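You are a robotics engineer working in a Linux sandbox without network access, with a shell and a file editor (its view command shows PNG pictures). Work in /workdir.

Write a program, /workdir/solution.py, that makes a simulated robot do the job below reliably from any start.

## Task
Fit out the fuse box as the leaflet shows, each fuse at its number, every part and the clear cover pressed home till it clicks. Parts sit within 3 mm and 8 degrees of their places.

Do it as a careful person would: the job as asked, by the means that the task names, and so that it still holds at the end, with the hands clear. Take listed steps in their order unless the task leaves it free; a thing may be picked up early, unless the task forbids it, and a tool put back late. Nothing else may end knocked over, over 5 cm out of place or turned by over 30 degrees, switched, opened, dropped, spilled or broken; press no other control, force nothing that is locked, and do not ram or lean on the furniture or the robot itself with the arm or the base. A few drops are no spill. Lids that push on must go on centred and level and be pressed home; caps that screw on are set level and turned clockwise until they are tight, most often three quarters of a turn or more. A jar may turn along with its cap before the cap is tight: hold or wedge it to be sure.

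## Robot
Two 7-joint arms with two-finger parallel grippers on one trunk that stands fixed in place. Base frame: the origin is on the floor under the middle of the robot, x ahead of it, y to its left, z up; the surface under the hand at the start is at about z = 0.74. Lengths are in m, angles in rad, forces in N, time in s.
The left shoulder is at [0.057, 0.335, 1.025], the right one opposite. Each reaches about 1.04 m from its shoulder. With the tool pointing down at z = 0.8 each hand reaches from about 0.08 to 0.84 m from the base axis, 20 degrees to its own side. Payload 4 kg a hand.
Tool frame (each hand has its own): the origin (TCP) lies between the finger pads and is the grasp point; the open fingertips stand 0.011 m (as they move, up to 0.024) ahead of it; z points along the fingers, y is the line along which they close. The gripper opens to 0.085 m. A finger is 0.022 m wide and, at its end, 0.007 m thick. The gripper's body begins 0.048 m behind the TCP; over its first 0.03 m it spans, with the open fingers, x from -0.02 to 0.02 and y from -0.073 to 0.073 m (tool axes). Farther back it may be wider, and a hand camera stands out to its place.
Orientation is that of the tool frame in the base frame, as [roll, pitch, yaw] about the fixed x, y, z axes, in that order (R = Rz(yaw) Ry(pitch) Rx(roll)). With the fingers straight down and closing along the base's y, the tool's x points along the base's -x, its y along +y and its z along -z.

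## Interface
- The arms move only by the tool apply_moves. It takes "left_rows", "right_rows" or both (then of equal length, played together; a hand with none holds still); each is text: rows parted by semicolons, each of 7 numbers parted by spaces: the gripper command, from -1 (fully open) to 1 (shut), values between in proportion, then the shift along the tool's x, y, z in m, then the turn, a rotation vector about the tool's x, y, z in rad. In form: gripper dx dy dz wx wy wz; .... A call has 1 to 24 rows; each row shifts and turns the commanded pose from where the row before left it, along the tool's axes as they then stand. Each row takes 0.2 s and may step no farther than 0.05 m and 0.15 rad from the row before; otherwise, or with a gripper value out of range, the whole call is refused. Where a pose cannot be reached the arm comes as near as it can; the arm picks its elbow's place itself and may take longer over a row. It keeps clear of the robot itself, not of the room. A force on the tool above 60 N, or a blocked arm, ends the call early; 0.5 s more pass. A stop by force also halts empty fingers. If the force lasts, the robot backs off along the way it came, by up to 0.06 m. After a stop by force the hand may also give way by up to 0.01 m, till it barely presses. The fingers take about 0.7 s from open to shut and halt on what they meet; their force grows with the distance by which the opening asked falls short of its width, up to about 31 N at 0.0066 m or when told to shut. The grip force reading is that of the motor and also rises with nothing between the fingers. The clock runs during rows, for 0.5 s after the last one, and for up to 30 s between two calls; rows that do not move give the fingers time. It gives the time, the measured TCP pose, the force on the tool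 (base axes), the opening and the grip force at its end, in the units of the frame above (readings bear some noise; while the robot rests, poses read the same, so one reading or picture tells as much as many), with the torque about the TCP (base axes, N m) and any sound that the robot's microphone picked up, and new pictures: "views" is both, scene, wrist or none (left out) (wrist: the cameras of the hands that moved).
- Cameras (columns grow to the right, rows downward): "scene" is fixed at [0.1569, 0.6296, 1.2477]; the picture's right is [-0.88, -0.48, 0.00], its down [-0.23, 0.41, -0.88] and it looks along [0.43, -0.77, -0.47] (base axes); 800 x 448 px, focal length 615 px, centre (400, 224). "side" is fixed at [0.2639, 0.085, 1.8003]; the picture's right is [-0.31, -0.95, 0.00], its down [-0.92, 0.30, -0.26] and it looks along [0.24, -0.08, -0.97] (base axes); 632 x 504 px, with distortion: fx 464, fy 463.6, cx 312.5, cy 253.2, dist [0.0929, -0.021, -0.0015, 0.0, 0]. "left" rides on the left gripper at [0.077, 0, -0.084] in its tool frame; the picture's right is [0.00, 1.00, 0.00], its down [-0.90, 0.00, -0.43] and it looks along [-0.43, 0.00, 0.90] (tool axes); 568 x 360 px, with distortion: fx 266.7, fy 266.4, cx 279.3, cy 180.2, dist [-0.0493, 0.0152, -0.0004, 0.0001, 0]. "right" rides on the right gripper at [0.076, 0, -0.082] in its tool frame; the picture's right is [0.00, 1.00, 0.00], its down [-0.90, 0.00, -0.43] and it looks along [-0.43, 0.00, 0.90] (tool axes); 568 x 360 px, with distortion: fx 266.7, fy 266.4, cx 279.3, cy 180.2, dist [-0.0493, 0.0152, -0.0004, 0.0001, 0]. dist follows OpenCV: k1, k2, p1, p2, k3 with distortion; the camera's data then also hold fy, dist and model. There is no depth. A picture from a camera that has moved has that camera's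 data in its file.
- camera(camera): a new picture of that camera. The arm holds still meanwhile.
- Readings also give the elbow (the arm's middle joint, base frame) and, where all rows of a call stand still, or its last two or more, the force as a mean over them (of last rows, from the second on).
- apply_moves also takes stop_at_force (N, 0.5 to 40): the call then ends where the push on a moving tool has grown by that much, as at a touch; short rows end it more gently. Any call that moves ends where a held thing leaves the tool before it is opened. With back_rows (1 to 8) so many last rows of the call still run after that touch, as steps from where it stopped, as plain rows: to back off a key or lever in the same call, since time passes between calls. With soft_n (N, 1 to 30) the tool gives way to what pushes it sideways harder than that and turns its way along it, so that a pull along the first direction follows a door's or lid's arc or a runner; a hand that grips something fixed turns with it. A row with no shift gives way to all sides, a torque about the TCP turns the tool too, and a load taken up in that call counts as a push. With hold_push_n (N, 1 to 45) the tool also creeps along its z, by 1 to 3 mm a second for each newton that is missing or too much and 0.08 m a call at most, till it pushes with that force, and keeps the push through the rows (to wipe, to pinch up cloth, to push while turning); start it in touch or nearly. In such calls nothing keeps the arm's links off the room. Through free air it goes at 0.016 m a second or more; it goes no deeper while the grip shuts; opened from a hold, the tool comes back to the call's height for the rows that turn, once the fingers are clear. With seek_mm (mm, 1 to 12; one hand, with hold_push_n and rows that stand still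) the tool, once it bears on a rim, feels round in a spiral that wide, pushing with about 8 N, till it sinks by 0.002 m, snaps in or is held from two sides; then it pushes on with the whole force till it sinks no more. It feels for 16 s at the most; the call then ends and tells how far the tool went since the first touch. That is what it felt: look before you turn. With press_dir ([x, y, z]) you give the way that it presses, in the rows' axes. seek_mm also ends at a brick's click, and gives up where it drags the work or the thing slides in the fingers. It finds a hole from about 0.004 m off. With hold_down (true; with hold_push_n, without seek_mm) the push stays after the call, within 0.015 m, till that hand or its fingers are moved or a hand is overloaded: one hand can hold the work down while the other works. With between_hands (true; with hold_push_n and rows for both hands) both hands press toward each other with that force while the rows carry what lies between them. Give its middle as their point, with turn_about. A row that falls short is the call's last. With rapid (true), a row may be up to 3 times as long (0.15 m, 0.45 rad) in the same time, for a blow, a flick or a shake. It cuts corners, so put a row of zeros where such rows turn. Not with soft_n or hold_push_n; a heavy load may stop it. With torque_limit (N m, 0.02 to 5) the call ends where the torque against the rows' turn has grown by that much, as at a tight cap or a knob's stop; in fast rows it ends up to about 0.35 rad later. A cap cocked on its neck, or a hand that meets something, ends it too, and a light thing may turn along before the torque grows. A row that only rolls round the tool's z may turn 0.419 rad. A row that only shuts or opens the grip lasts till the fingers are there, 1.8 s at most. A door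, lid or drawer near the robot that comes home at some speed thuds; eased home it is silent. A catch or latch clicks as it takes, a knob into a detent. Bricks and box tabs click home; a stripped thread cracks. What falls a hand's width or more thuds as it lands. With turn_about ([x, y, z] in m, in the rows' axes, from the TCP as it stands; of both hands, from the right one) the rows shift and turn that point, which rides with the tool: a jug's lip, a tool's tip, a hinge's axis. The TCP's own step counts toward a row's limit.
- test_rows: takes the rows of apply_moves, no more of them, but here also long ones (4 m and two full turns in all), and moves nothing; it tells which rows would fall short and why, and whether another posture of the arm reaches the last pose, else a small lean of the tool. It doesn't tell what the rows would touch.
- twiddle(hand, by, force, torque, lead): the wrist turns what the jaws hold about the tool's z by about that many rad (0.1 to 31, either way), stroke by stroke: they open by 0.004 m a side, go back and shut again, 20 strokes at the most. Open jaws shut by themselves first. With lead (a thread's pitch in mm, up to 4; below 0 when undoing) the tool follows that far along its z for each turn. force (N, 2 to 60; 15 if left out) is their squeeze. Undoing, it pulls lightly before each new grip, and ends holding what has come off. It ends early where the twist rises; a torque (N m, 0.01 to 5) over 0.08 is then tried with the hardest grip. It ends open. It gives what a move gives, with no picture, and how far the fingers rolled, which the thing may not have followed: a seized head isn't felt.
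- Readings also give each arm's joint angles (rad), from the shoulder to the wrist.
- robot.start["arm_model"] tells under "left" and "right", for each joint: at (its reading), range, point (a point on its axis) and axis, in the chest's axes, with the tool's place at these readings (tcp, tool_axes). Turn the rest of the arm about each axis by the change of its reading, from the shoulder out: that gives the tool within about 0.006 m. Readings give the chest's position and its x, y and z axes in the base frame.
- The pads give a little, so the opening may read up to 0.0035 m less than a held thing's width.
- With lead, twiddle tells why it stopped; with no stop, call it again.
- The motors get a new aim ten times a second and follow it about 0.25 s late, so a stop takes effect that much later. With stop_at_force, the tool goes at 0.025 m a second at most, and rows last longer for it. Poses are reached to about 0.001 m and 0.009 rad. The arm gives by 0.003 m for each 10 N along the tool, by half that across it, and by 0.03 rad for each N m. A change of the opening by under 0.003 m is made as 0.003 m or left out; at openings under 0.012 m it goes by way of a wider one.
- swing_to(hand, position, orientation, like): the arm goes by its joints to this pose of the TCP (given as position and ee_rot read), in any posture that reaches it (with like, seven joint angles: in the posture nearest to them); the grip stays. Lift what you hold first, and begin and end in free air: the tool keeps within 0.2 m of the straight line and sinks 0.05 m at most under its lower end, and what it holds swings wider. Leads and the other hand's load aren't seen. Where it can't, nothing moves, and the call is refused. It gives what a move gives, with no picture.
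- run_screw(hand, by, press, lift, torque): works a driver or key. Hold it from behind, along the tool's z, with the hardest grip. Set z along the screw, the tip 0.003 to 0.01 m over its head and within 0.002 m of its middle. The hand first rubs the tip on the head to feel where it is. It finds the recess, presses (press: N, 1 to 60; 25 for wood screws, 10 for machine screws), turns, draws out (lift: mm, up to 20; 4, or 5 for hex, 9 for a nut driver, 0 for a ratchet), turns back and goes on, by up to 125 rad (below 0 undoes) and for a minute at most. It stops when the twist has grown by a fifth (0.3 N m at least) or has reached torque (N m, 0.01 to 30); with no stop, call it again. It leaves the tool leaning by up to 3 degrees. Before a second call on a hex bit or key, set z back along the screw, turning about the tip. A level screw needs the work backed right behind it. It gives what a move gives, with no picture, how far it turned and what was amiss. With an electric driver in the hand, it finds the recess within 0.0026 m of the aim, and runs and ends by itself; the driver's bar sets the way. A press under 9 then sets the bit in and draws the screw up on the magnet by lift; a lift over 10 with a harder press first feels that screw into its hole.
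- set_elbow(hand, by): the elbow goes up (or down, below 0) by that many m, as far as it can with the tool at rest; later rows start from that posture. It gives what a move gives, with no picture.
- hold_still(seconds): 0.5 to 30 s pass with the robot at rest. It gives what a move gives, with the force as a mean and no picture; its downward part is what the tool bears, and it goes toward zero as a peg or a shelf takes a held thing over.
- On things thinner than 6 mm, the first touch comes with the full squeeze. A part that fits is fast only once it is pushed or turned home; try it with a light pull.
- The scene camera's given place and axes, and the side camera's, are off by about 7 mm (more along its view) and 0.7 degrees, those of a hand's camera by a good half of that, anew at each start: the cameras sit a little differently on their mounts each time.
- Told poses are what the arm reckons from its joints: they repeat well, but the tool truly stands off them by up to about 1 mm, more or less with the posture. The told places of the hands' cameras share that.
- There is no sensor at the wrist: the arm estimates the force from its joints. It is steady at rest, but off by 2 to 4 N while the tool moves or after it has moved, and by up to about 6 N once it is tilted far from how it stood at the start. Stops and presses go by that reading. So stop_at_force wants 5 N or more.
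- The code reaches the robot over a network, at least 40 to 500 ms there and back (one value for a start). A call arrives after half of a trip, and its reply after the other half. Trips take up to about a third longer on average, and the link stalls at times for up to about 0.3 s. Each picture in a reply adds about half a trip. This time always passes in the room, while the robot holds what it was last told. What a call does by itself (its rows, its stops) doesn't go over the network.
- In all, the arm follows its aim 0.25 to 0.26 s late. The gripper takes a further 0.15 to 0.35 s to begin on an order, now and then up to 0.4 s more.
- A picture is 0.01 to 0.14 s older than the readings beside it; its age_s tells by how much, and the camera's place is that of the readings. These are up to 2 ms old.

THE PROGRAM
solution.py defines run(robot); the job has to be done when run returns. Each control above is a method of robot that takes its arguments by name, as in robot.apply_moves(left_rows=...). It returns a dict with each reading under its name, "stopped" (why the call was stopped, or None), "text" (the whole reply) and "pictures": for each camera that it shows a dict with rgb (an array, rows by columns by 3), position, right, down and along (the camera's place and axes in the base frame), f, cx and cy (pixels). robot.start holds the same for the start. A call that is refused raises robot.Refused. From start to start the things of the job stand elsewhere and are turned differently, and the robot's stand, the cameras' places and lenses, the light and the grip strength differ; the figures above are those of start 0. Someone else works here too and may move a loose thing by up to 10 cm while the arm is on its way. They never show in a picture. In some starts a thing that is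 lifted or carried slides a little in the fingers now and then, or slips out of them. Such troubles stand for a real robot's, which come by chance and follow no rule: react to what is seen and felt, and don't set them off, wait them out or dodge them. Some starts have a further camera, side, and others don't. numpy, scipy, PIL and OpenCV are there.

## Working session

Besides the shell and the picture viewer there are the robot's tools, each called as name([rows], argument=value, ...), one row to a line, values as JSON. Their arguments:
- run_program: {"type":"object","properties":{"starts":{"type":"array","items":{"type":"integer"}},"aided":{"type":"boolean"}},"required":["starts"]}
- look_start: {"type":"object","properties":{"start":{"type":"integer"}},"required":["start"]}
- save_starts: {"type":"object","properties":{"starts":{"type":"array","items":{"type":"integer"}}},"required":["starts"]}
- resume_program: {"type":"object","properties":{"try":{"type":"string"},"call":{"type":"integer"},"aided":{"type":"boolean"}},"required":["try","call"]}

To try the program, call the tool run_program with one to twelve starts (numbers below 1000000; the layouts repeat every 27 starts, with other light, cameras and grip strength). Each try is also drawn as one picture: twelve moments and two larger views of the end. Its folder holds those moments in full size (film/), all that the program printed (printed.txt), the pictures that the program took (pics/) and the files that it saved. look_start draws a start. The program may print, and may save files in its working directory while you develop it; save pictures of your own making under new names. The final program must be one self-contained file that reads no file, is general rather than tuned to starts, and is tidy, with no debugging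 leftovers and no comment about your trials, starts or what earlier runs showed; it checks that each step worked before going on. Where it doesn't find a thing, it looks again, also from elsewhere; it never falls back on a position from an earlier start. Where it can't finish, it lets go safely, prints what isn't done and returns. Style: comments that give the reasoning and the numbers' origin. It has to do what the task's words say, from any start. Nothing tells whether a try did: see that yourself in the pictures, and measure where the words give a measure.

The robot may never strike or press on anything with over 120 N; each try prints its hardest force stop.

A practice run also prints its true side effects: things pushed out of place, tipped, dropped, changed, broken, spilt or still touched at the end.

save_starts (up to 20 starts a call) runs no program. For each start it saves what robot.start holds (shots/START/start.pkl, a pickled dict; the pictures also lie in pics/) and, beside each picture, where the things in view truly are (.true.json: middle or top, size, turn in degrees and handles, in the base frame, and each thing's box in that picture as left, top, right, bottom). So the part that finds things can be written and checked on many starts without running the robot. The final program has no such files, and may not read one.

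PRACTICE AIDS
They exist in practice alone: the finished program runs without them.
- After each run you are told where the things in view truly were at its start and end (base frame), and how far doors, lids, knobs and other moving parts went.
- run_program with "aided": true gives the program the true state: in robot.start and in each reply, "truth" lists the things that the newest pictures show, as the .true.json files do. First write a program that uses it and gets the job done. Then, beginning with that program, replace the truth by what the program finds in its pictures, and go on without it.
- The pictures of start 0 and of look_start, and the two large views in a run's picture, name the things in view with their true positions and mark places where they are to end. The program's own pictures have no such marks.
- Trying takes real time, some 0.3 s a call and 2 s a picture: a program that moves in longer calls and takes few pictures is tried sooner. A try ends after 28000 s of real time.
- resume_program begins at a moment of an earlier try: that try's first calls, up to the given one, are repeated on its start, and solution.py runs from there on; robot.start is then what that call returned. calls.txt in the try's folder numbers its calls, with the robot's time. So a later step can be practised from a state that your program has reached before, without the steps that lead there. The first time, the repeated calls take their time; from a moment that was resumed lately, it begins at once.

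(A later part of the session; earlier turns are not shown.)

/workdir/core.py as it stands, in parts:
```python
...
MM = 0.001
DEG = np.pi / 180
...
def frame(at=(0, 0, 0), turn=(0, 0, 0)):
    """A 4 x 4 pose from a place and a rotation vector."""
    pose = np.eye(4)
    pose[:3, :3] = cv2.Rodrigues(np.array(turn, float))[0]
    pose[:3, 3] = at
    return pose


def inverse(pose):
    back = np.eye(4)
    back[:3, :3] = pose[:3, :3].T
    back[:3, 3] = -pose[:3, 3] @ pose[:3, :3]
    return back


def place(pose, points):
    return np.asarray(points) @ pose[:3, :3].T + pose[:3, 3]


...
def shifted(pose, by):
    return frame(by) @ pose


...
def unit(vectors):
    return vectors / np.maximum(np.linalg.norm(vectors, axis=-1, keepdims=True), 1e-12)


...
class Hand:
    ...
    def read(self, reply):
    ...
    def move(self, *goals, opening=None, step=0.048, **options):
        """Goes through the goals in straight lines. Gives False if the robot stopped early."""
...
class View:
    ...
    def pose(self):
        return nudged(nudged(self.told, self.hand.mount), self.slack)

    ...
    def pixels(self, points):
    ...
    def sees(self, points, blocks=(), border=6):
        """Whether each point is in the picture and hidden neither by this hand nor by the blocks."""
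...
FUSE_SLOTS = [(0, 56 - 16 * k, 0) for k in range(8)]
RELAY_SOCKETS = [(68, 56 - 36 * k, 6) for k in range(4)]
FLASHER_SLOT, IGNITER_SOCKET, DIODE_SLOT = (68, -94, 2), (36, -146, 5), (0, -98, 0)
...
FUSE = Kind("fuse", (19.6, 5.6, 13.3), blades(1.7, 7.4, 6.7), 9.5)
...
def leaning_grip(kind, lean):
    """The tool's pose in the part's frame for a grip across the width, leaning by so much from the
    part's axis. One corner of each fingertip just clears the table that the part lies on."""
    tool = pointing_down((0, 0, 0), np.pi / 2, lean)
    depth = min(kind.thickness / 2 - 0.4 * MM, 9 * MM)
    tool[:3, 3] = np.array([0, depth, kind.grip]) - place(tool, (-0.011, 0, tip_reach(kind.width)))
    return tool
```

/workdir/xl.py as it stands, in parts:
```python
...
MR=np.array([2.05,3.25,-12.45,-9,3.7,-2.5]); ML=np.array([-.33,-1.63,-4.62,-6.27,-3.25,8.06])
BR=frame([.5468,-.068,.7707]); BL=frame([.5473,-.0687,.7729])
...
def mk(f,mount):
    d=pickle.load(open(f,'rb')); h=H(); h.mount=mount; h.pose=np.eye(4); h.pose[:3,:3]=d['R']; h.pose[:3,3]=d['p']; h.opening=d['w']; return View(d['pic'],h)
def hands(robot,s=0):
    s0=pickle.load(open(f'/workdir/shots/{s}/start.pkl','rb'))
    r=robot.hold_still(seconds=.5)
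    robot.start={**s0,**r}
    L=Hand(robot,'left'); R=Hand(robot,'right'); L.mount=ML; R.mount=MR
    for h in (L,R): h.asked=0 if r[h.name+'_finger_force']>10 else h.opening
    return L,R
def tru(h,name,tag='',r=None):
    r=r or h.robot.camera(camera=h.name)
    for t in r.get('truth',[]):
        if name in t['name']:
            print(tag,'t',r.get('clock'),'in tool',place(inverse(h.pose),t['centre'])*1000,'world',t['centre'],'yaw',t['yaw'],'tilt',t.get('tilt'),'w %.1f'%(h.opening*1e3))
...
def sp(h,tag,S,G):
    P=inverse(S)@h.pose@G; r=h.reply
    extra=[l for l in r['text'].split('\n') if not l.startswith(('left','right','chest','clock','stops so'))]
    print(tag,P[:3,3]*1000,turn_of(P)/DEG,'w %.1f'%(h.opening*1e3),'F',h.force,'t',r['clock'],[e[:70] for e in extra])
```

resume_program(try="014_start0", call=53, aided=true)

```text
start 0: the program ran to its end; ended at 151 s after 43 calls; force stops 0; side effects: fb fuse4 is still touched; picture: runs/018_start0/film.png
truly, at the start (base frame, m): green thirty amp fuse middle [0.756, 0.234, 0.743], turned 56.0 degrees; blue fifteen amp fuse middle [0.583, 0.177, 0.743], turned 93.0 degrees; red ten amp fuse middle [0.741, 0.06, 0.743], turned 106.0 degrees; orange five amp fuse middle [0.42, 0.156, 0.743], turned -147.0 degrees; yellow twenty amp fuse middle [0.471, 0.11, 0.743], turned 118.0 degrees; red ten amp fuse middle [0.677, 0.249, 0.743], turned -59.0 degrees; purple three amp fuse middle [0.72, 0.149, 0.743], turned -118.0 degrees; blue fifteen amp fuse middle [0.7, 0.206, 0.743], turned 154.0 degrees; black relay middle [0.464, -0.447, 0.747], turned 179.0 degrees; white relay middle [0.721, -0.059, 0.747], turned -70.0 degrees; white relay middle [0.604, -0.62, 0.747], turned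 140.0 degrees; black relay middle [0.808, -0.41, 0.747], turned 4.0 degrees; round flasher middle [0.424, -0.183, 0.754], turned -113.0 degrees; brown diode middle [0.658, -0.603, 0.745], turned -16.0 degrees; blue igniter middle [0.699, -0.345, 0.752], turned 26.0 degrees; clear fuse cover middle [0.824, 0.155, 0.753], turned 166.0 degrees
truly, at the end (base frame, m): green thirty amp fuse middle [0.756, 0.234, 0.743], turned 56.0 degrees; blue fifteen amp fuse middle [0.583, 0.177, 0.743], turned 93.0 degrees; red ten amp fuse middle [0.741, 0.06, 0.743], turned 106.0 degrees; orange five amp fuse middle [0.42, 0.156, 0.743], turned -147.0 degrees; yellow twenty amp fuse middle [0.546, -0.076, 0.779], turned -91.0 degrees; red ten amp fuse middle [0.677, 0.249, 0.743], turned -59.0 degrees; purple three amp fuse middle [0.72, 0.149, 0.743], turned -118.0 degrees; blue fifteen amp fuse middle [0.7, 0.206, 0.743], turned 154.0 degrees; black relay middle [0.464, -0.447, 0.747], turned 179.0 degrees; white relay middle [0.721, -0.059, 0.747], turned -70.0 degrees; white relay middle [0.604, -0.62, 0.747], turned 140.0 degrees; black relay middle [0.808, -0.41, 0.747], turned 4.0 degrees; round flasher middle [0.424, -0.183, 0.754], turned -113.0 degrees; blue igniter middle [0.699, -0.345, 0.752], turned 26.0 degrees; clear fuse cover middle [0.824, 0.155, 0.753], turned 166.0 degrees; leaflet middle [0.877, -0.11, 0.873], turned -90.0 degrees
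0 0 from [-0.05  0.43  9.14] [ 0.94 -0.37  5.72] [0.31 0.08 0.38] w 19.5 F [-2.6 -0.7  6.7] t 75.2 []
-0.7 0 from [0.74 0.88 8.88] [0.84 0.36 5.94] [ 0.37 -0.28 -0.06] w 19.5 F [-1.6 -0.7  7. ] t 78.7 []
-0.7 0.7 from [-0.18  0.61  8.65] [0.68 0.98 5.9 ] [-0.03 -0.18  0.  ] w 19.5 F [-2.7 -0.3  7. ] t 82.2 []
-0.7 1.4 from [0.64 2.23 9.04] [0.74 2.14 6.02] [ 0.31 -0.42  0.14] w 19.5 F [-0.9  1.   6.8] t 85.7 []
-0.7 2.1 from [-0.47  3.03  8.94] [0.14 3.08 6.26] [ 0.42 -0.28 -0.34] w 19.5 F [-1.2 -0.3  6.1] t 89.3 []
-0.7 -0.7 from [-0.37 -0.39  8.75] [-0.15 -0.52  7.58] [0.19 0.08 0.03] w 19.5 F [-2.8 -1.   9.8] t 92.8 []
-0.7 -1.4 from [-0.78 -2.02  8.88] [ 0.34 -1.44  7.54] [ 0.37 -0.28 -0.06] w 19.5 F [-3.4 -2.  10.4] t 96.3 []
-1.5 0.5 from [-0.95  1.06  9.11] [-0.98  1.08  7.7 ] [-0.03 -0.28  0.  ] w 19.5 F [-1.7  0.4  7.1] t 99.8 []
-2.3 0.5 from [-2.65  0.46  8.56] [-1.53  1.66  5.74] [ 0.37 -0.23  0.09] w 19.5 F [-0.6  0.   7.5] t 103.4 []
0 0.7 from [-0.09  0.46  8.56] [0.47 0.53 5.82] [ 0.31 -0.08 -0.11] w 19.5 F [-0.9  0.8  6.4] t 106.8 []
0.8 0.7 from [1.58 1.13 9.42] [1.32 1.31 5.98] [ 0.48 -0.08  0.34] w 19.5 F [-3.4 -0.3  6.6] t 110.4 []
 t None in tool [-4.72 -0.88 27.85] world [0.549, -0.076, 0.78] yaw -90.0 tilt 3 w 19.5
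seek 0 -2.5 [-0.95  3.05  2.55] [1.28 0.28 0.67] w 19.5 F [-4.2 -0.8  8.5] t 130.1 ['the right tool went since the first touch: [-0.0012, 0.0046, -0.0051]']
['chest axes: [[1.0, 0.0, 0.0002], [0.0, 1.0, 0.0], [-0.0002, 0.0, 1.0]]', 'stops so far: 2, the hardest at 70 N']
 t None in tool [-4.88 -0.1  26.25] world [0.546, -0.075, 0.778] yaw -89.0 tilt 8 w 19.5
seek 2 2.5 [-1.08  1.63  2.46] [ 1.    0.26 -1.57] w 19.5 F [ -4.6 -10.3   8.8] t 150.1 ['the right tool went since the first touch: [-0.0042, -0.0016, -0.0036]']
['chest axes: [[1.0, 0.0, 0.0003], [0.0, 1.0, 0.0002], [-0.0003, -0.0002, 1.0]]', 'stops so far: 2, the hardest at 70 N']
 t None in tool [-5.79 -0.3  25.53] world [0.546, -0.076, 0.779] yaw -91.0 tilt 3 w 19.5
```

```bash
cd /workdir && cat > t4.py <<'EOF'
from xl import *
import glob
def orth(v,c,yaw,n=400,res=0.000175,m=None,gam=.5):
    T=frame(c,Z*yaw*DEG); m=m or n
    i,j=np.meshgrid(np.arange(n)-n/2,np.arange(m)-m/2); P=place(T,np.stack([-j*res,-i*res,0*i],-1))
    uv=v.pixels(P).astype(np.float32); im=cv2.remap(v.rgb,uv[...,0],uv[...,1],cv2.INTER_CUBIC)
    return (255*(im.clip(0,255)/255)**gam).astype(np.uint8)
if __name__=='__main__':
    V=[mk(f,MR) for f in sorted(glob.glob('runs/005_start0/box*.pkl'))[:23]]+[mk('runs/014_start0/poke0.pkl',MR),mk('runs/017_start0/left.pkl',MR),mk('runs/010_start0/r_hover.pkl',MR)]
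    rows=[]
    for at in [FUSE_SLOTS[7],DIODE_SLOT,FLASHER_SLOT,RELAY_SOCKETS[2],IGNITER_SOCKET]:
        c=place(BR,np.array(at)*MM)
        sc=[(v.sees(c[None])[0]*unit(v.eye-c)[2]**6/np.linalg.norm(v.eye-c),k) for k,v in enumerate(V)]
        best=[k for s,k in sorted(sc)[::-1][:5]]
        print([(k,((V[k].eye-c)*1000).round()) for k in best])
        rows.append(np.hstack([orth(V[k],c,90,330,.00014,220) for k in best]))
    cv2.imwrite('tmp/a.png',np.vstack(rows)[...,::-1])
EOF
python t4.py
```

```text
[(24, array([ -1., -30., 141.])), (7, array([ 12., -10., 162.])), (10, array([ 12.,  -4., 178.])), (13, array([  6.,  -1., 187.])), (12, array([  2., -18., 188.]))]
[(24, array([ -1.,  12., 141.])), (3, array([-21.,   8., 162.])), (12, array([  2.,  24., 188.])), (25, array([ -1., -44.,  78.])), (11, array([ 35.,  -8., 182.]))]
[(11, array([-33., -12., 180.])), (10, array([-56.,  34., 176.])), (12, array([-66.,  20., 186.])), (24, array([-69.,   8., 139.])), (13, array([-62.,  37., 185.]))]
[(10, array([-56., -44., 172.])), (13, array([-62., -41., 181.])), (7, array([-56., -50., 156.])), (12, array([-66., -58., 182.])), (11, array([-33., -90., 176.]))]
[(8, array([-25., -20., 157.])), (11, array([ -1.,  40., 177.])), (9, array([-25., -52., 111.])), (12, array([-34.,  72., 183.])), (3, array([-57.,  56., 157.]))]
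```

View /workdir/tmp/a.png

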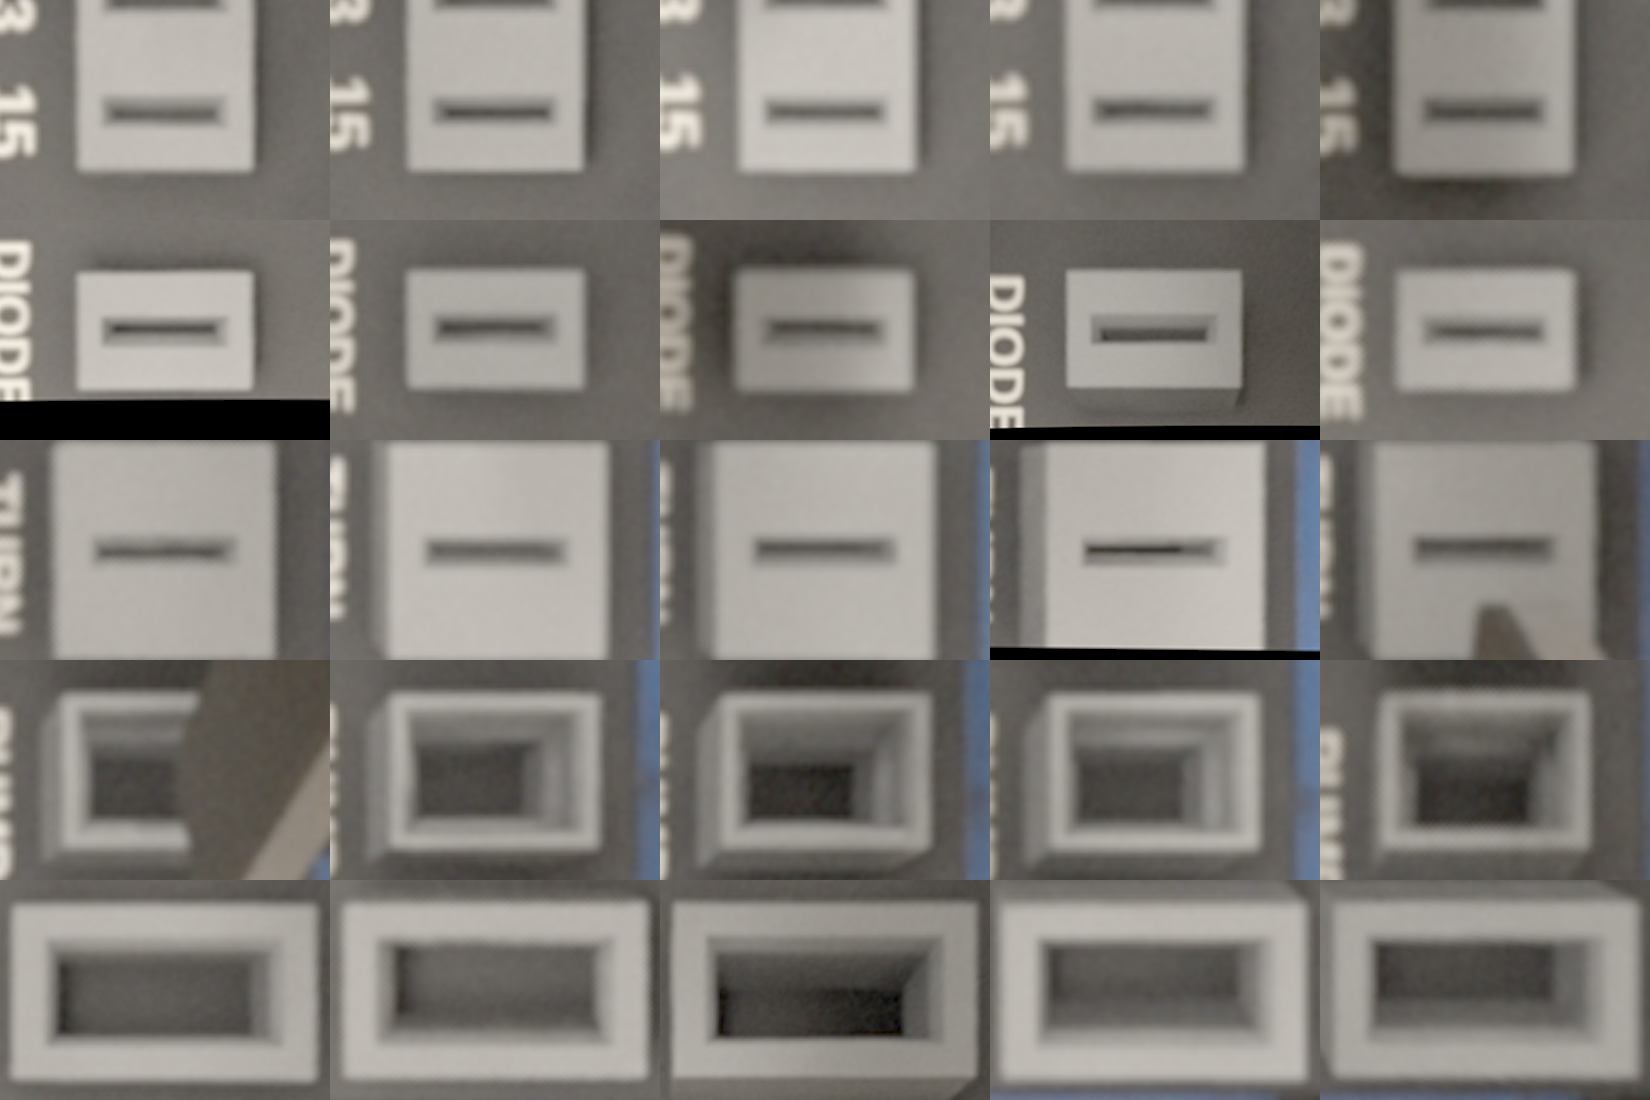

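```bash
cd /workdir && cat > solution.py <<'EOF'
import sys; sys.path.insert(0,'/workdir')
from xl import *
def run(robot):
    L,R=hands(robot)
    S=BR@frame(np.array(FUSE_SLOTS[4])*MM); g=leaning_grip(FUSE,30*DEG); G=inverse(g)
    for dx,dy in [(0,1.2),(0,2.2),(0,.3),(-1,1.2),(1,1.2)]:
        R.move(shifted(S@g,(dx*MM,dy*MM,.02)))
        R.move(shifted(S@g,(dx*MM,dy*MM,.0095)),step=.004); a=(inverse(S)@R.pose@G)[:3,3]*1000
        R.move(shifted(R.pose,-Z*.008),step=.002); sp(R,f'{dx} {dy} from {a}',S,G)
        for k in range(4):
            r=robot.apply_moves(right_rows='1 %f %f %f 0 0 0'%tuple(g[:3,:3].T@(-Z*.0015))); R.read(r); sp(R,f'   step {k}',S,G)
            if (inverse(S)@R.pose@G)[2,3]<.0035: break
        tru(R,'yellow')
EOF
```

```text
(no output)
```

resume_program(try="014_start0", call=53, aided=true)

```text
start 0: the program ran to its end; ended at 111 s after 40 calls; force stops 0; side effects: fb fuse4 is still touched; picture: runs/019_start0/film.png
truly, at the start (base frame, m): green thirty amp fuse middle [0.756, 0.234, 0.743], turned 56.0 degrees; blue fifteen amp fuse middle [0.583, 0.177, 0.743], turned 93.0 degrees; red ten amp fuse middle [0.741, 0.06, 0.743], turned 106.0 degrees; orange five amp fuse middle [0.42, 0.156, 0.743], turned -147.0 degrees; yellow twenty amp fuse middle [0.471, 0.11, 0.743], turned 118.0 degrees; red ten amp fuse middle [0.677, 0.249, 0.743], turned -59.0 degrees; purple three amp fuse middle [0.72, 0.149, 0.743], turned -118.0 degrees; blue fifteen amp fuse middle [0.7, 0.206, 0.743], turned 154.0 degrees; black relay middle [0.464, -0.447, 0.747], turned 179.0 degrees; white relay middle [0.721, -0.059, 0.747], turned -70.0 degrees; white relay middle [0.604, -0.62, 0.747], turned 140.0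 degrees; black relay middle [0.808, -0.41, 0.747], turned 4.0 degrees; round flasher middle [0.424, -0.183, 0.754], turned -113.0 degrees; brown diode middle [0.658, -0.603, 0.745], turned -16.0 degrees; blue igniter middle [0.699, -0.345, 0.752], turned 26.0 degrees; clear fuse cover middle [0.824, 0.155, 0.753], turned 166.0 degrees
truly, at the end (base frame, m): green thirty amp fuse middle [0.756, 0.234, 0.743], turned 56.0 degrees; blue fifteen amp fuse middle [0.583, 0.177, 0.743], turned 93.0 degrees; red ten amp fuse middle [0.741, 0.06, 0.743], turned 106.0 degrees; orange five amp fuse middle [0.42, 0.156, 0.743], turned -147.0 degrees; yellow twenty amp fuse middle [0.548, -0.076, 0.78], turned -90.0 degrees; red ten amp fuse middle [0.677, 0.249, 0.743], turned -59.0 degrees; purple three amp fuse middle [0.72, 0.149, 0.743], turned -118.0 degrees; blue fifteen amp fuse middle [0.7, 0.206, 0.743], turned 154.0 degrees; black relay middle [0.464, -0.447, 0.747], turned 179.0 degrees; white relay middle [0.721, -0.059, 0.747], turned -70.0 degrees; white relay middle [0.604, -0.62, 0.747], turned 140.0 degrees; black relay middle [0.808, -0.41, 0.747], turned 4.0 degrees; round flasher middle [0.424, -0.183, 0.754], turned -113.0 degrees; brown diode middle [0.658, -0.603, 0.745], turned -16.0 degrees; blue igniter middle [0.699, -0.345, 0.752], turned 26.0 degrees; clear fuse cover middle [0.824, 0.155, 0.753], turned 166.0 degrees
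.18 0.44] w 19.5 F [-2.6 -1.   7.9] t 75.6 []
   step 0 [1.04 0.63 5.84] [ 0.08 -0.18  0.4 ] w 19.5 F [-3.4 -2.2 10.6] t 76.6 []
   step 1 [1.04 0.68 5.88] [ 0.2  -0.18  0.4 ] w 19.5 F [-3.9 -2.5 12.4] t 77.5 []
   step 2 [1.03 1.04 5.62] [ 0.31 -0.28  0.57] w 19.5 F [-4.8 -2.9 15.7] t 78.5 []
   step 3 [0.41 1.58 5.06] [ 0.43 -0.27  0.63] w 19.5 F [-5.7 -1.5 17. ] t 79.5 []
 t None in tool [-5.81 -0.81 27.42] world [0.548, -0.075, 0.78] yaw -90.0 tilt 4 w 19.5
0 2.2 from [ 0.32  1.93 10.17] [1.2  1.88 5.9 ] [-0.03 -0.28  0.06] w 19.5 F [-1.8 -0.8  7. ] t 83.5 []
   step 0 [1.19 1.94 5.84] [ 0.08 -0.33  0.14] w 19.5 F [-2.3 -1.   9. ] t 84.5 []
   step 1 [1.14 1.99 5.68] [ 0.2  -0.43  0.14] w 19.5 F [-3.3 -1.7 12.4] t 85.5 []
   step 2 [0.9  1.89 5.48] [ 0.2  -0.43  0.26] w 19.5 F [-3.9 -1.9 13.6] t 86.5 []
   step 3 [0.3  1.71 4.8 ] [ 0.25 -0.33  0.43] w 19.5 F [-6.1 -2.7 16.9] t 87.4 []
 t None in tool [-5.31 -0.92 27.99] world [0.548, -0.075, 0.779] yaw -90.0 tilt 4 w 19.5
0 0.3 from [0.15 0.81 9.82] [0.78 1.64 5.62] [ 0.31 -0.28  0.11] w 19.5 F [-0.8  1.8  5.2] t 91.5 []
   step 0 [0.81 1.64 5.12] [ 0.31 -0.33  0.09] w 19.5 F [-0.7  1.6  6.5] t 92.5 []
   step 1 [0.64 1.46 4.94] [ 0.37 -0.42  0.14] w 19.5 F [-1.4  1.2  9. ] t 93.4 []
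   step 2 [0.54 1.51 4.78] [ 0.48 -0.42  0.14] w 19.5 F [-1.9  0.8 10.7] t 94.4 []
   step 3 [0.34 1.51 4.58] [ 0.48 -0.32  0.31] w 19.5 F [-4.4 -0.9 15.2] t 95.4 []
 t None in tool [-4.75 -0.88 27.4 ] world [0.548, -0.076, 0.779] yaw -90.0 tilt 3 w 19.5
-1 1.2 from [-1.04  1.51 10.22] [-0.48  1.53  5.92] [ 0.31 -0.18 -0.12] w 19.5 F [-1.1 -0.8  5.4] t 99.5 []
   step 0 [-0.38  1.43  5.32] [ 0.31 -0.18 -0.12] w 19.5 F [-1.8 -0.9  7.3] t 100.5 []
   step 1 [-0.18  1.43  4.12] [ 0.31 -0.18 -0.12] w 19.5 F [-1.2 -1.3  7.4] t 101.5 []
   step 2 [-0.06  1.28  3.36] [ 0.42 -0.28 -0.06] w 19.5 F [-1.8 -1.6  9.7] t 102.4 []
 t None in tool [-5.06 -0.28 27.33] world [0.547, -0.076, 0.778] yaw -90.0 tilt 3 w 19.5
1 1.2 from [ 1.45  0.53 10.42] [1.41 1.01 5.88] [ 0.48 -0.08  0.06] w 19.5 F [-1.8 -0.5  4.6] t 106.7 []
   step 0 [1.34 0.96 5.82] [ 0.6  -0.18  0.11] w 19.5 F [-2.7 -1.3  8. ] t 107.7 []
   step 1 [1.4  0.96 5.82] [ 0.6  -0.28  0.06] w 19.5 F [-3.2 -1.6 10. ] t 108.6 []
   step 2 [1.38 0.93 5.78] [ 0.77 -0.27  0.11] w 19.5 F [-4.3 -2.4 13.5] t 109.6 []
   step 3 [1.24 0.96 5.7 ] [ 0.83 -0.27  0.23] w 19.5 F [-4.7 -2.7 15.2] t 110.6 []
 t None in tool [-5.19  0.03 27.79] world [0.548, -0.076, 0.78] yaw -90.0 tilt 1 w 19.5
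```

```bash
cd /workdir && cat > solution.py <<'EOF'
import sys; sys.path.insert(0,'/workdir')
from xl import *
def run(robot):
    L,R=hands(robot)
    S=BR@frame(np.array(FUSE_SLOTS[4])*MM); g=leaning_grip(FUSE,30*DEG); G=inverse(g)
    for dx,dy in [(.8,1.2),(-1.3,1.2),(0,2.2),(0,.3),(.8,.3),(-1.3,2.2),(-.3,1.2),(1.5,1.2),(-2,1.2)]:
        R.move(shifted(S@g,(dx*MM,dy*MM,.02)))
        R.move(shifted(S@g,(dx*MM,dy*MM,.0095)),step=.004); a=(inverse(S)@R.pose@G)[:3,3]*1000; p=R.pose
        path=[shifted(p,(0,0,-.002*k)) for k in (1,2,3)]+[shifted(p,(-.0001*k+.002*np.sin(-k*np.pi/3),0,-.006-.0005*k)) for k in range(1,13)]
        R.move(*path); sp(R,f'{dx} {dy} from {a}',S,G)
        tru(R,'yellow')
EOF
```

```text
(no output)
```

resume_program(try="014_start0", call=53, aided=true)

```text
start 0: the program ran to its end; ended at 128 s after 37 calls; force stops 0; side effects: fb fuse4 is still touched; picture: runs/020_start0/film.png
truly, at the start (base frame, m): green thirty amp fuse middle [0.756, 0.234, 0.743], turned 56.0 degrees; blue fifteen amp fuse middle [0.583, 0.177, 0.743], turned 93.0 degrees; red ten amp fuse middle [0.741, 0.06, 0.743], turned 106.0 degrees; orange five amp fuse middle [0.42, 0.156, 0.743], turned -147.0 degrees; yellow twenty amp fuse middle [0.471, 0.11, 0.743], turned 118.0 degrees; red ten amp fuse middle [0.677, 0.249, 0.743], turned -59.0 degrees; purple three amp fuse middle [0.72, 0.149, 0.743], turned -118.0 degrees; blue fifteen amp fuse middle [0.7, 0.206, 0.743], turned 154.0 degrees; black relay middle [0.464, -0.447, 0.747], turned 179.0 degrees; white relay middle [0.721, -0.059, 0.747], turned -70.0 degrees; white relay middle [0.604, -0.62, 0.747], turned 140.0 degrees; black relay middle [0.808,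 -0.41, 0.747], turned 4.0 degrees; round flasher middle [0.424, -0.183, 0.754], turned -113.0 degrees; brown diode middle [0.658, -0.603, 0.745], turned -16.0 degrees; blue igniter middle [0.699, -0.345, 0.752], turned 26.0 degrees; clear fuse cover middle [0.824, 0.155, 0.753], turned 166.0 degrees
truly, at the end (base frame, m): green thirty amp fuse middle [0.756, 0.234, 0.743], turned 56.0 degrees; blue fifteen amp fuse middle [0.583, 0.177, 0.743], turned 93.0 degrees; red ten amp fuse middle [0.741, 0.06, 0.743], turned 106.0 degrees; orange five amp fuse middle [0.42, 0.156, 0.743], turned -147.0 degrees; yellow twenty amp fuse middle [0.547, -0.076, 0.778], turned -90.0 degrees; red ten amp fuse middle [0.677, 0.249, 0.743], turned -59.0 degrees; purple three amp fuse middle [0.72, 0.149, 0.743], turned -118.0 degrees; blue fifteen amp fuse middle [0.7, 0.206, 0.743], turned 154.0 degrees; black relay middle [0.464, -0.447, 0.747], turned 179.0 degrees; white relay middle [0.721, -0.059, 0.747], turned -70.0 degrees; white relay middle [0.604, -0.62, 0.747], turned 140.0 degrees; black relay middle [0.808, -0.41, 0.747], turned 4.0 degrees; round flasher middle [0.424, -0.183, 0.754], turned -113.0 degrees; blue igniter middle [0.699, -0.345, 0.752], turned 26.0 degrees; clear fuse cover middle [0.824, 0.155, 0.753], turned 166.0 degrees; leaflet middle [0.877, -0.11, 0.873], turned -90.0 degrees
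0.8 1.2 from [1.34 1.18 9.2 ] [0.62 0.49 5.26] [ 0.43 -0.28  0.29] w 19.5 F [-3.1 -1.6 12.3] t 77.7 []
 t None in tool [-5.29 -0.59 28.51] world [0.548, -0.076, 0.779] yaw -90.0 tilt 0 w 19.5
-1.3 1.2 from [ 0.1   1.73 10.42] [0.2  1.46 4.02] [ 0.6  -0.52  0.08] w 19.5 F [0.2 0.3 9.8] t 83.8 []
 t None in tool [-4.58 -0.03 27.81] world [0.547, -0.076, 0.778] yaw -90.0 tilt 3 w 19.5
0 2.2 from [-0.07  1.63  9.22] [0.63 1.61 5.26] [ 0.71 -0.32  0.31] w 19.5 F [-4.7 -0.7 14. ] t 90.2 []
 t None in tool [-4.34 -0.57 27.94] world [0.548, -0.076, 0.779] yaw -90.0 tilt 3 w 19.5
0 0.3 from [0.53 1.21 9.25] [0.48 1.81 4.88] [ 0.48 -0.18 -0.  ] w 19.5 F [-0.9  1.6 11. ] t 96.3 []
 t None in tool [-5.21 -0.73 28.02] world [0.548, -0.075, 0.779] yaw -90.0 tilt 4 w 19.5
0.8 0.3 from [0.95 0.76 9.38] [0.97 1.39 5.96] [ 0.43 -0.32  0.2 ] w 19.5 F [-2.5 -0.3 10.9] t 102.6 []
 t None in tool [-4.67 -0.24 27.79] world [0.548, -0.076, 0.78] yaw -90.0 tilt 2 w 19.5
-1.3 2.2 from [-0.08  2.18  9.78] [-0.03  2.11  3.88] [ 0.48 -0.32  0.2 ] w 19.5 F [0.4 0.7 9.3] t 108.8 []
 t None in tool [-4.94 -1.24 27.87] world [0.548, -0.075, 0.778] yaw -90.0 tilt 4 w 19.5
-0.3 1.2 from [-0.11  1.23  9.22] [0.32 1.51 4.96] [ 0.71 -0.18 -0.12] w 19.5 F [-2.3 -0.6 10.7] t 115.1 []
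 t None in tool [-4.58 -0.9  27.73] world [0.548, -0.076, 0.779] yaw -90.0 tilt 3 w 19.5
1.5 1.2 from [1.45 1.06 9.46] [1.15 1.36 5.72] [ 0.6  -0.33 -0.03] w 19.5 F [-3.4 -1.6 13.1] t 121.3 []
 t None in tool [-4.82 -0.07 27.6 ] world [0.548, -0.076, 0.78] yaw -90.0 tilt 3 w 19.5
-2 1.2 from [-1.05  0.66  9.58] [-0.29  0.79  3.88] [ 0.2  -0.33  0.09] w 19.5 F [-1.  -1.6  8.5] t 127.4 []
 t None in tool [-5.21 -0.5  28.03] world [0.547, -0.076, 0.778] yaw -90.0 tilt 1 w 19.5
```

```bash
cd /workdir && cat >> xl.py <<'EOF'
def mv(h,*goals,**kw):
    # rows from the tracked commanded pose
    m=h.pose; h.pose=getattr(h,'aim',m); ok=h.move(*goals,**kw); h.aim=(goals[-1] if goals else getattr(h,'aim',m)) if ok else h.pose
    return ok
EOF
cat > solution.py <<'EOF'
import sys; sys.path.insert(0,'/workdir')
from xl import *
def run(robot):
    L,R=hands(robot)
    S=BR@frame(np.array(FUSE_SLOTS[4])*MM); g=leaning_grip(FUSE,30*DEG); G=inverse(g)
    for dx,dy,sg in [(0,1.2,1),(-.7,1.2,1),(.7,1.2,1),(.7,1.2,-1),(-1.4,1.2,1),(-1.4,1.2,-1),(-2.1,1.2,1),(0,.3,1),(0,2.2,1)]:
        mv(R,shifted(S@g,(dx*MM,dy*MM,.02)))
        p=shifted(S@g,(dx*MM,dy*MM,.0095)); mv(R,p,step=.004); a=(inverse(S)@R.pose@G)[:3,3]*1000
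        mv(R,shifted(p,(0,0,-.0125)),step=.002); sp(R,f'{dx} {dy} from {a}',S,G)
        for x in (-3*sg,3*sg,0):
            mv(R,shifted(p,(x*MM,0,-.0135)),step=.001); sp(R,f'      {x}',S,G)
    tru(R,'yellow')
EOF
```

```text
(no output)
```

resume_program(try="014_start0", call=53, aided=true)

```text
start 0: the program ran to its end; ended at 162 s after 56 calls; force stops 0; side effects: fb fuse4 is still touched; picture: runs/021_start0/film.png
truly, at the start (base frame, m): green thirty amp fuse middle [0.756, 0.234, 0.743], turned 56.0 degrees; blue fifteen amp fuse middle [0.583, 0.177, 0.743], turned 93.0 degrees; red ten amp fuse middle [0.741, 0.06, 0.743], turned 106.0 degrees; orange five amp fuse middle [0.42, 0.156, 0.743], turned -147.0 degrees; yellow twenty amp fuse middle [0.471, 0.11, 0.743], turned 118.0 degrees; red ten amp fuse middle [0.677, 0.249, 0.743], turned -59.0 degrees; purple three amp fuse middle [0.72, 0.149, 0.743], turned -118.0 degrees; blue fifteen amp fuse middle [0.7, 0.206, 0.743], turned 154.0 degrees; black relay middle [0.464, -0.447, 0.747], turned 179.0 degrees; white relay middle [0.721, -0.059, 0.747], turned -70.0 degrees; white relay middle [0.604, -0.62, 0.747], turned 140.0 degrees; black relay middle [0.808, -0.41, 0.747], turned 4.0 degrees; round flasher middle [0.424, -0.183, 0.754], turned -113.0 degrees; brown diode middle [0.658, -0.603, 0.745], turned -16.0 degrees; blue igniter middle [0.699, -0.345, 0.752], turned 26.0 degrees; clear fuse cover middle [0.824, 0.155, 0.753], turned 166.0 degrees
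truly, at the end (base frame, m): green thirty amp fuse middle [0.756, 0.234, 0.743], turned 56.0 degrees; blue fifteen amp fuse middle [0.583, 0.177, 0.743], turned 93.0 degrees; red ten amp fuse middle [0.741, 0.06, 0.743], turned 106.0 degrees; orange five amp fuse middle [0.42, 0.156, 0.743], turned -147.0 degrees; yellow twenty amp fuse middle [0.548, -0.077, 0.779], turned -90.0 degrees; red ten amp fuse middle [0.677, 0.249, 0.743], turned -59.0 degrees; purple three amp fuse middle [0.72, 0.149, 0.743], turned -118.0 degrees; blue fifteen amp fuse middle [0.7, 0.206, 0.743], turned 154.0 degrees; black relay middle [0.464, -0.447, 0.747], turned 179.0 degrees; white relay middle [0.721, -0.059, 0.747], turned -70.0 degrees; white relay middle [0.604, -0.62, 0.747], turned 140.0 degrees; black relay middle [0.808, -0.41, 0.747], turned 4.0 degrees; round flasher middle [0.424, -0.183, 0.754], turned -113.0 degrees; blue igniter middle [0.699, -0.345, 0.752], turned 26.0 degrees; clear fuse cover middle [0.824, 0.155, 0.753], turned 166.0 degrees; leaflet middle [0.877, -0.11, 0.873], turned -90.0 degrees
0.19 0.56 3.9 ] [ 0.83 -0.67 -0.29] w 19.5 F [ 1.4  1.1 10.5] t 97.4 []
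      3 [0.25 0.51 2.48] [0.48 0.08 0.03] w 19.5 F [-5.7 -1.6 10.3] t 99.6 ['heard: snap']
      0 [0.21 0.51 2.48] [ 0.48 -0.08  0.06] w 19.5 F [-2.  -0.4  9. ] t 101.2 []
0.7 1.2 from [-0.41  0.23 10.62] [0.48 0.46 5.6 ] [ 0.83 -0.42  0.03] w 19.5 F [-1.7  0.3 11. ] t 107.2 []
      3 [0.42 0.46 5.6 ] [ 0.83 -0.03  0.26] w 19.5 F [-7.5 -2.2 15.3] t 108.9 []
      -3 [0.25 0.46 4.1 ] [ 0.83 -0.67 -0.18] w 19.5 F [1.9 1.6 8.5] t 111.1 []
      0 [0.3  0.43 4.08] [ 0.77 -0.27  0.06] w 19.5 F [-2.7 -0.4 10.4] t 112.7 []
-1.4 1.2 from [-2.31 -0.27 10.92] [-0.63 -0.39  4.16] [ 0.71 -0.33 -0.09] w 19.5 F [-2.2 -0.4  9.5] t 117.2 []
      -3 [-0.68 -0.39  3.96] [ 0.71 -0.87 -0.41] w 19.5 F [2.3 1.5 8.4] t 118.7 []
      3 [-0.21 -0.34  2.42] [0.6  0.03 0.01] w 19.5 F [-4.1 -0.6  9.2] t 120.9 []
      0 [-0.23 -0.29  2.38] [ 0.48 -0.33 -0.09] w 19.5 F [0.6 0.5 8.3] t 122.5 []
-1.4 1.2 from [-1.81 -0.07 11.32] [-1.03 -0.19  4.76] [ 0.71 -0.33 -0.09] w 19.5 F [-1.8 -0.3  6.8] t 127.0 []
      3 [ 0.02 -0.34  2.32] [ 0.6  -0.03 -0.03] w 19.5 F [-4.5 -0.5  6.2] t 128.6 ['heard: snap']
      -3 [-0.14 -0.32  2.36] [ 0.42 -0.62 -0.26] w 19.5 F [3.8 1.9 3.3] t 130.8 []
      0 [-0.03 -0.39  2.38] [ 0.48 -0.43 -0.26] w 19.5 F [0.6 1.8 4.1] t 132.4 []
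-2.1 1.2 from [-2.83 -0.87 11.32] [-1.37 -0.84  5.4 ] [ 0.83 -0.32  0.03] w 19.5 F [-0.7  0.9  8.6] t 137.1 []
      -3 [-1.29 -0.87  5.28] [ 0.77 -0.77 -0.23] w 19.5 F [2.7 1.5 8.2] t 138.6 []
      3 [-0.22 -0.84  2.32] [ 0.6  -0.03  0.09] w 19.5 F [-3.1 -0.3  7.8] t 140.8 []
      0 [-0.23 -0.82  2.36] [ 0.42 -0.33 -0.09] w 19.5 F [1.5 0.5 6.7] t 142.4 []
0 0.3 from [-0.83 -2.67 12.12] [ 0.44 -2.39  5.16] [ 0.71 -0.28 -0.06] w 19.5 F [-3.8 -0.6  9.4] t 146.8 []
      -3 [ 0.19 -2.34  4.9 ] [ 0.83 -0.67 -0.29] w 19.5 F [0.4 0.4 9.1] t 148.4 []
      3 [ 0.24 -2.37  4.88] [ 0.77 -0.02  0.21] w 19.5 F [-7.4 -2.2 12.3] t 150.6 []
      0 [ 0.17 -2.34  4.8 ] [ 0.83 -0.33 -0.09] w 19.5 F [-2.2 -0.7 10.4] t 152.1 []
0 2.2 from [-1.31 -0.67 12.42] [-0.03 -0.89  5.26] [ 0.71 -0.33 -0.09] w 19.5 F [-1.3 -0.4  7.7] t 156.6 []
      -3 [-0.11 -0.89  5.06] [ 0.71 -0.67 -0.29] w 19.5 F [ 0.9 -0.5  9. ] t 158.2 []
      3 [-0.09 -0.89  5.06] [0.71 0.03 0.23] w 19.5 F [-6.9 -3.1 12.3] t 160.3 []
      0 [-0.13 -0.84  5.1 ] [ 0.83 -0.33 -0.09] w 19.5 F [-1.9 -0.9 10.3] t 161.9 []
 t None in tool [-5.67 -1.35 28.55] world [0.548, -0.077, 0.779] yaw -90.0 tilt 4 w 19.5
```

```bash
cd /workdir && head -12 runs/021_start0/printed.txt
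```

```text
0 1.2 from [-0.21  0.83  8.82] [0.58 0.31 5.26] [ 0.71 -0.42  0.03] w 19.5 F [-4.5 -2.  13.2] t 76.0 []
      -3 [0.12 0.46 2.42] [ 0.6  -0.62 -0.15] w 19.5 F [ 1.   0.5 10.2] t 77.6 []
      3 [0.21 0.41 2.28] [0.48 0.08 0.15] w 19.5 F [-6.9 -1.4 12. ] t 79.7 ['heard: snap']
      0 [0.21 0.38 2.26] [ 0.42 -0.08  0.06] w 19.5 F [-2.6 -1.2 11. ] t 81.3 []
-0.7 1.2 from [-1.74  0.43  9.82] [-0.15  0.46  4.2 ] [ 0.83 -0.32 -0.03] w 19.5 F [-2.2  0.4 10.4] t 86.0 []
      -3 [-0.18  0.61  2.58] [ 0.48 -0.62 -0.15] w 19.5 F [1.2 0.9 9.4] t 87.6 []
      3 [-0.09  0.61  2.48] [0.48 0.08 0.15] w 19.5 F [-7.6 -1.8 12.5] t 89.8 ['heard: snap']
      0 [-0.16  0.61  2.48] [ 0.48 -0.18  0.11] w 19.5 F [-2.   0.7 10.8] t 91.3 []
0.7 1.2 from [0.34 0.43 9.82] [0.4  0.63 5.38] [ 0.77 -0.42 -0.03] w 19.5 F [-2.5 -0.1 12.5] t 95.9 []
      -3 [0.19 0.56 3.9 ] [ 0.83 -0.67 -0.29] w 19.5 F [ 1.4  1.1 10.5] t 97.4 []
      3 [0.25 0.51 2.48] [0.48 0.08 0.03] w 19.5 F [-5.7 -1.6 10.3] t 99.6 ['heard: snap']
      0 [0.21 0.51 2.48] [ 0.48 -0.08  0.06] w 19.5 F [-2.  -0.4  9. ] t 101.2 []
```

```bash
cd /workdir && cat > solution.py <<'EOF'
import sys; sys.path.insert(0,'/workdir')
from xl import *
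def run(robot):
    L,R=hands(robot)
    S=BR@frame(np.array(FUSE_SLOTS[4])*MM); g=leaning_grip(FUSE,30*DEG); G=inverse(g); d=list(g[:3,:3].T@-Z)
    for dx,dy in [(-1,1),(0,1),(1,1),(-2,1),(-1,2.2),(-1,-.2),(.7,2.2),(-2,0)]:
        R.move(shifted(S@g,(dx*MM,dy*MM,.025)))
        p=shifted(S@g,(dx*MM,dy*MM,.0095)); R.move(p,step=.008); R.move(p); a=(inverse(S)@R.pose@G)[:3,3]*1000
        R.move(*[R.pose]*6,hold_push_n=14,press_dir=d); sp(R,f'{dx} {dy} from {a}',S,G); p=R.pose
        R.move(*[shifted(p,(x*MM,0,0)) for x in (-3,3,0)],step=.001,hold_push_n=14,press_dir=d); sp(R,f'      sweep',S,G)
        tru(R,'yellow')
EOF
```

```text
(no output)
```

resume_program(try="014_start0", call=53, aided=true)

```text
start 0: the program ran to its end; ended at 145 s after 49 calls; force stops 0; side effects: fb fuse4 is still touched; picture: runs/022_start0/film.png
truly, at the start (base frame, m): green thirty amp fuse middle [0.756, 0.234, 0.743], turned 56.0 degrees; blue fifteen amp fuse middle [0.583, 0.177, 0.743], turned 93.0 degrees; red ten amp fuse middle [0.741, 0.06, 0.743], turned 106.0 degrees; orange five amp fuse middle [0.42, 0.156, 0.743], turned -147.0 degrees; yellow twenty amp fuse middle [0.471, 0.11, 0.743], turned 118.0 degrees; red ten amp fuse middle [0.677, 0.249, 0.743], turned -59.0 degrees; purple three amp fuse middle [0.72, 0.149, 0.743], turned -118.0 degrees; blue fifteen amp fuse middle [0.7, 0.206, 0.743], turned 154.0 degrees; black relay middle [0.464, -0.447, 0.747], turned 179.0 degrees; white relay middle [0.721, -0.059, 0.747], turned -70.0 degrees; white relay middle [0.604, -0.62, 0.747], turned 140.0 degrees; black relay middle [0.808, -0.41, 0.747], turned 4.0 degrees; round flasher middle [0.424, -0.183, 0.754], turned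 -113.0 degrees; brown diode middle [0.658, -0.603, 0.745], turned -16.0 degrees; blue igniter middle [0.699, -0.345, 0.752], turned 26.0 degrees; clear fuse cover middle [0.824, 0.155, 0.753], turned 166.0 degrees
truly, at the end (base frame, m): green thirty amp fuse middle [0.756, 0.234, 0.743], turned 56.0 degrees; blue fifteen amp fuse middle [0.583, 0.177, 0.743], turned 93.0 degrees; red ten amp fuse middle [0.741, 0.06, 0.743], turned 106.0 degrees; orange five amp fuse middle [0.42, 0.156, 0.743], turned -147.0 degrees; yellow twenty amp fuse middle [0.547, -0.076, 0.777], turned -90.0 degrees; red ten amp fuse middle [0.677, 0.249, 0.743], turned -59.0 degrees; purple three amp fuse middle [0.72, 0.149, 0.743], turned -118.0 degrees; blue fifteen amp fuse middle [0.7, 0.206, 0.743], turned 154.0 degrees; black relay middle [0.464, -0.447, 0.747], turned 179.0 degrees; white relay middle [0.721, -0.059, 0.747], turned -70.0 degrees; white relay middle [0.604, -0.62, 0.747], turned 140.0 degrees; black relay middle [0.808, -0.41, 0.747], turned 4.0 degrees; round flasher middle [0.424, -0.183, 0.754], turned -113.0 degrees; blue igniter middle [0.699, -0.345, 0.752], turned 26.0 degrees; clear fuse cover middle [0.824, 0.155, 0.753], turned 166.0 degrees; leaflet middle [0.877, -0.11, 0.873], turned -90.0 degrees
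-1 1 from [-1.11  1.08  9.38] [0.27 0.78 2.36] [0.42 0.03 0.35] w 19.5 F [-3.7 -1.2 13.8] t 76.5 ['heard: snap']
      sweep [0.27 0.83 2.22] [0.31 0.03 0.35] w 19.5 F [-2.   0.  13.3] t 80.3 []
 t None in tool [-5.   -0.92 28.29] world [0.548, -0.076, 0.776] yaw -90.0 tilt 1 w 19.5
0 1 from [-0.52  0.03  9.79] [0.56 0.59 5.08] [ 0.2  -0.42  0.37] w 19.5 F [-4.  -2.4 14. ] t 85.6 []
      sweep [0.12 0.56 2.28] [-0.09 -0.08  0.34] w 19.5 F [-4.6 -2.1 14. ] t 89.4 ['heard: snap']
 t None in tool [-5.19 -0.08 28.48] world [0.547, -0.076, 0.776] yaw -90.0 tilt 0 w 19.5
1 1 from [1.65 0.58 8.98] [1.28 1.01 6.26] [ 0.71 -0.08  0.46] w 19.5 F [-4.3 -2.8 15.2] t 94.8 []
      sweep [0.56 0.93 2.22] [0.31 0.18 0.49] w 19.5 F [-5.  -1.  12.9] t 98.5 ['heard: snap']
 t None in tool [-4.92 -0.63 28.24] world [0.548, -0.076, 0.776] yaw -90.0 tilt 2 w 19.5
-2 1 from [-1.78  1.46  9.58] [-0.22  0.93  2.24] [ 0.08 -0.18 -0.  ] w 19.5 F [-2.6 -1.2 12.5] t 104.0 ['heard: snap']
      sweep [-0.12  0.98  2.28] [ 0.2  -0.18 -0.  ] w 19.5 F [-1.7 -0.2 13.8] t 107.7 []
 t None in tool [-4.84 -0.33 28.27] world [0.547, -0.076, 0.776] yaw -90.0 tilt 2 w 19.5
-1 2.2 from [-2.11  2.66  9.11] [-0.16  2.11  2.12] [0.02 0.08 0.38] w 19.5 F [-2.9 -2.3 12.9] t 113.2 ['heard: snap']
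      sweep [-0.22  2.08  2.1 ] [-0.03 -0.02  0.38] w 19.5 F [-2.7 -2.2 13.2] t 117.0 []
 t None in tool [-4.83 -0.41 28.06] world [0.547, -0.075, 0.776] yaw -90.0 tilt 5 w 19.5
-1 -0.2 from [-1.15 -0.67 10.07] [-0.6  -0.09  7.36] [ 0.71 -0.18  0.23] w 19.5 F [-4.1 -1.  13.4] t 122.2 []
      sweep [-0.23  0.26  7.2 ] [ 0.83 -0.32  0.2 ] w 19.5 F [-2.6 -0.9 14.3] t 126.0 []
 t None in tool [-4.33 -0.44 26.69] world [0.547, -0.078, 0.782] yaw -90.0 tilt 7 w 19.5
0.7 2.2 from [0.31 2.23 9.34] [0.96 2.31 5.26] [ 0.71 -0.42  0.37] w 19.5 F [-3.3 -0.3 14.2] t 131.3 []
      sweep [0.42 2.16 2.34] [0.37 0.02 0.52] w 19.5 F [-3.5 -0.7 12.6] t 135.4 []
 t None in tool [-5.17 -0.77 27.37] world [0.548, -0.075, 0.777] yaw -90.0 tilt 5 w 19.5
-2 0 from [-2.58  0.78  9.58] [-0.42  1.16  2.42] [ 0.6  -0.28  0.11] w 19.5 F [-3.1 -0.2 14.4] t 140.7 []
      sweep [-0.48  1.16  2.34] [ 0.37 -0.18  0.17] w 19.5 F [-2.5  0.  12.7] t 144.4 []
 t None in tool [-5.17 -0.69 27.37] world [0.547, -0.076, 0.777] yaw -90.0 tilt 3 w 19.5
```

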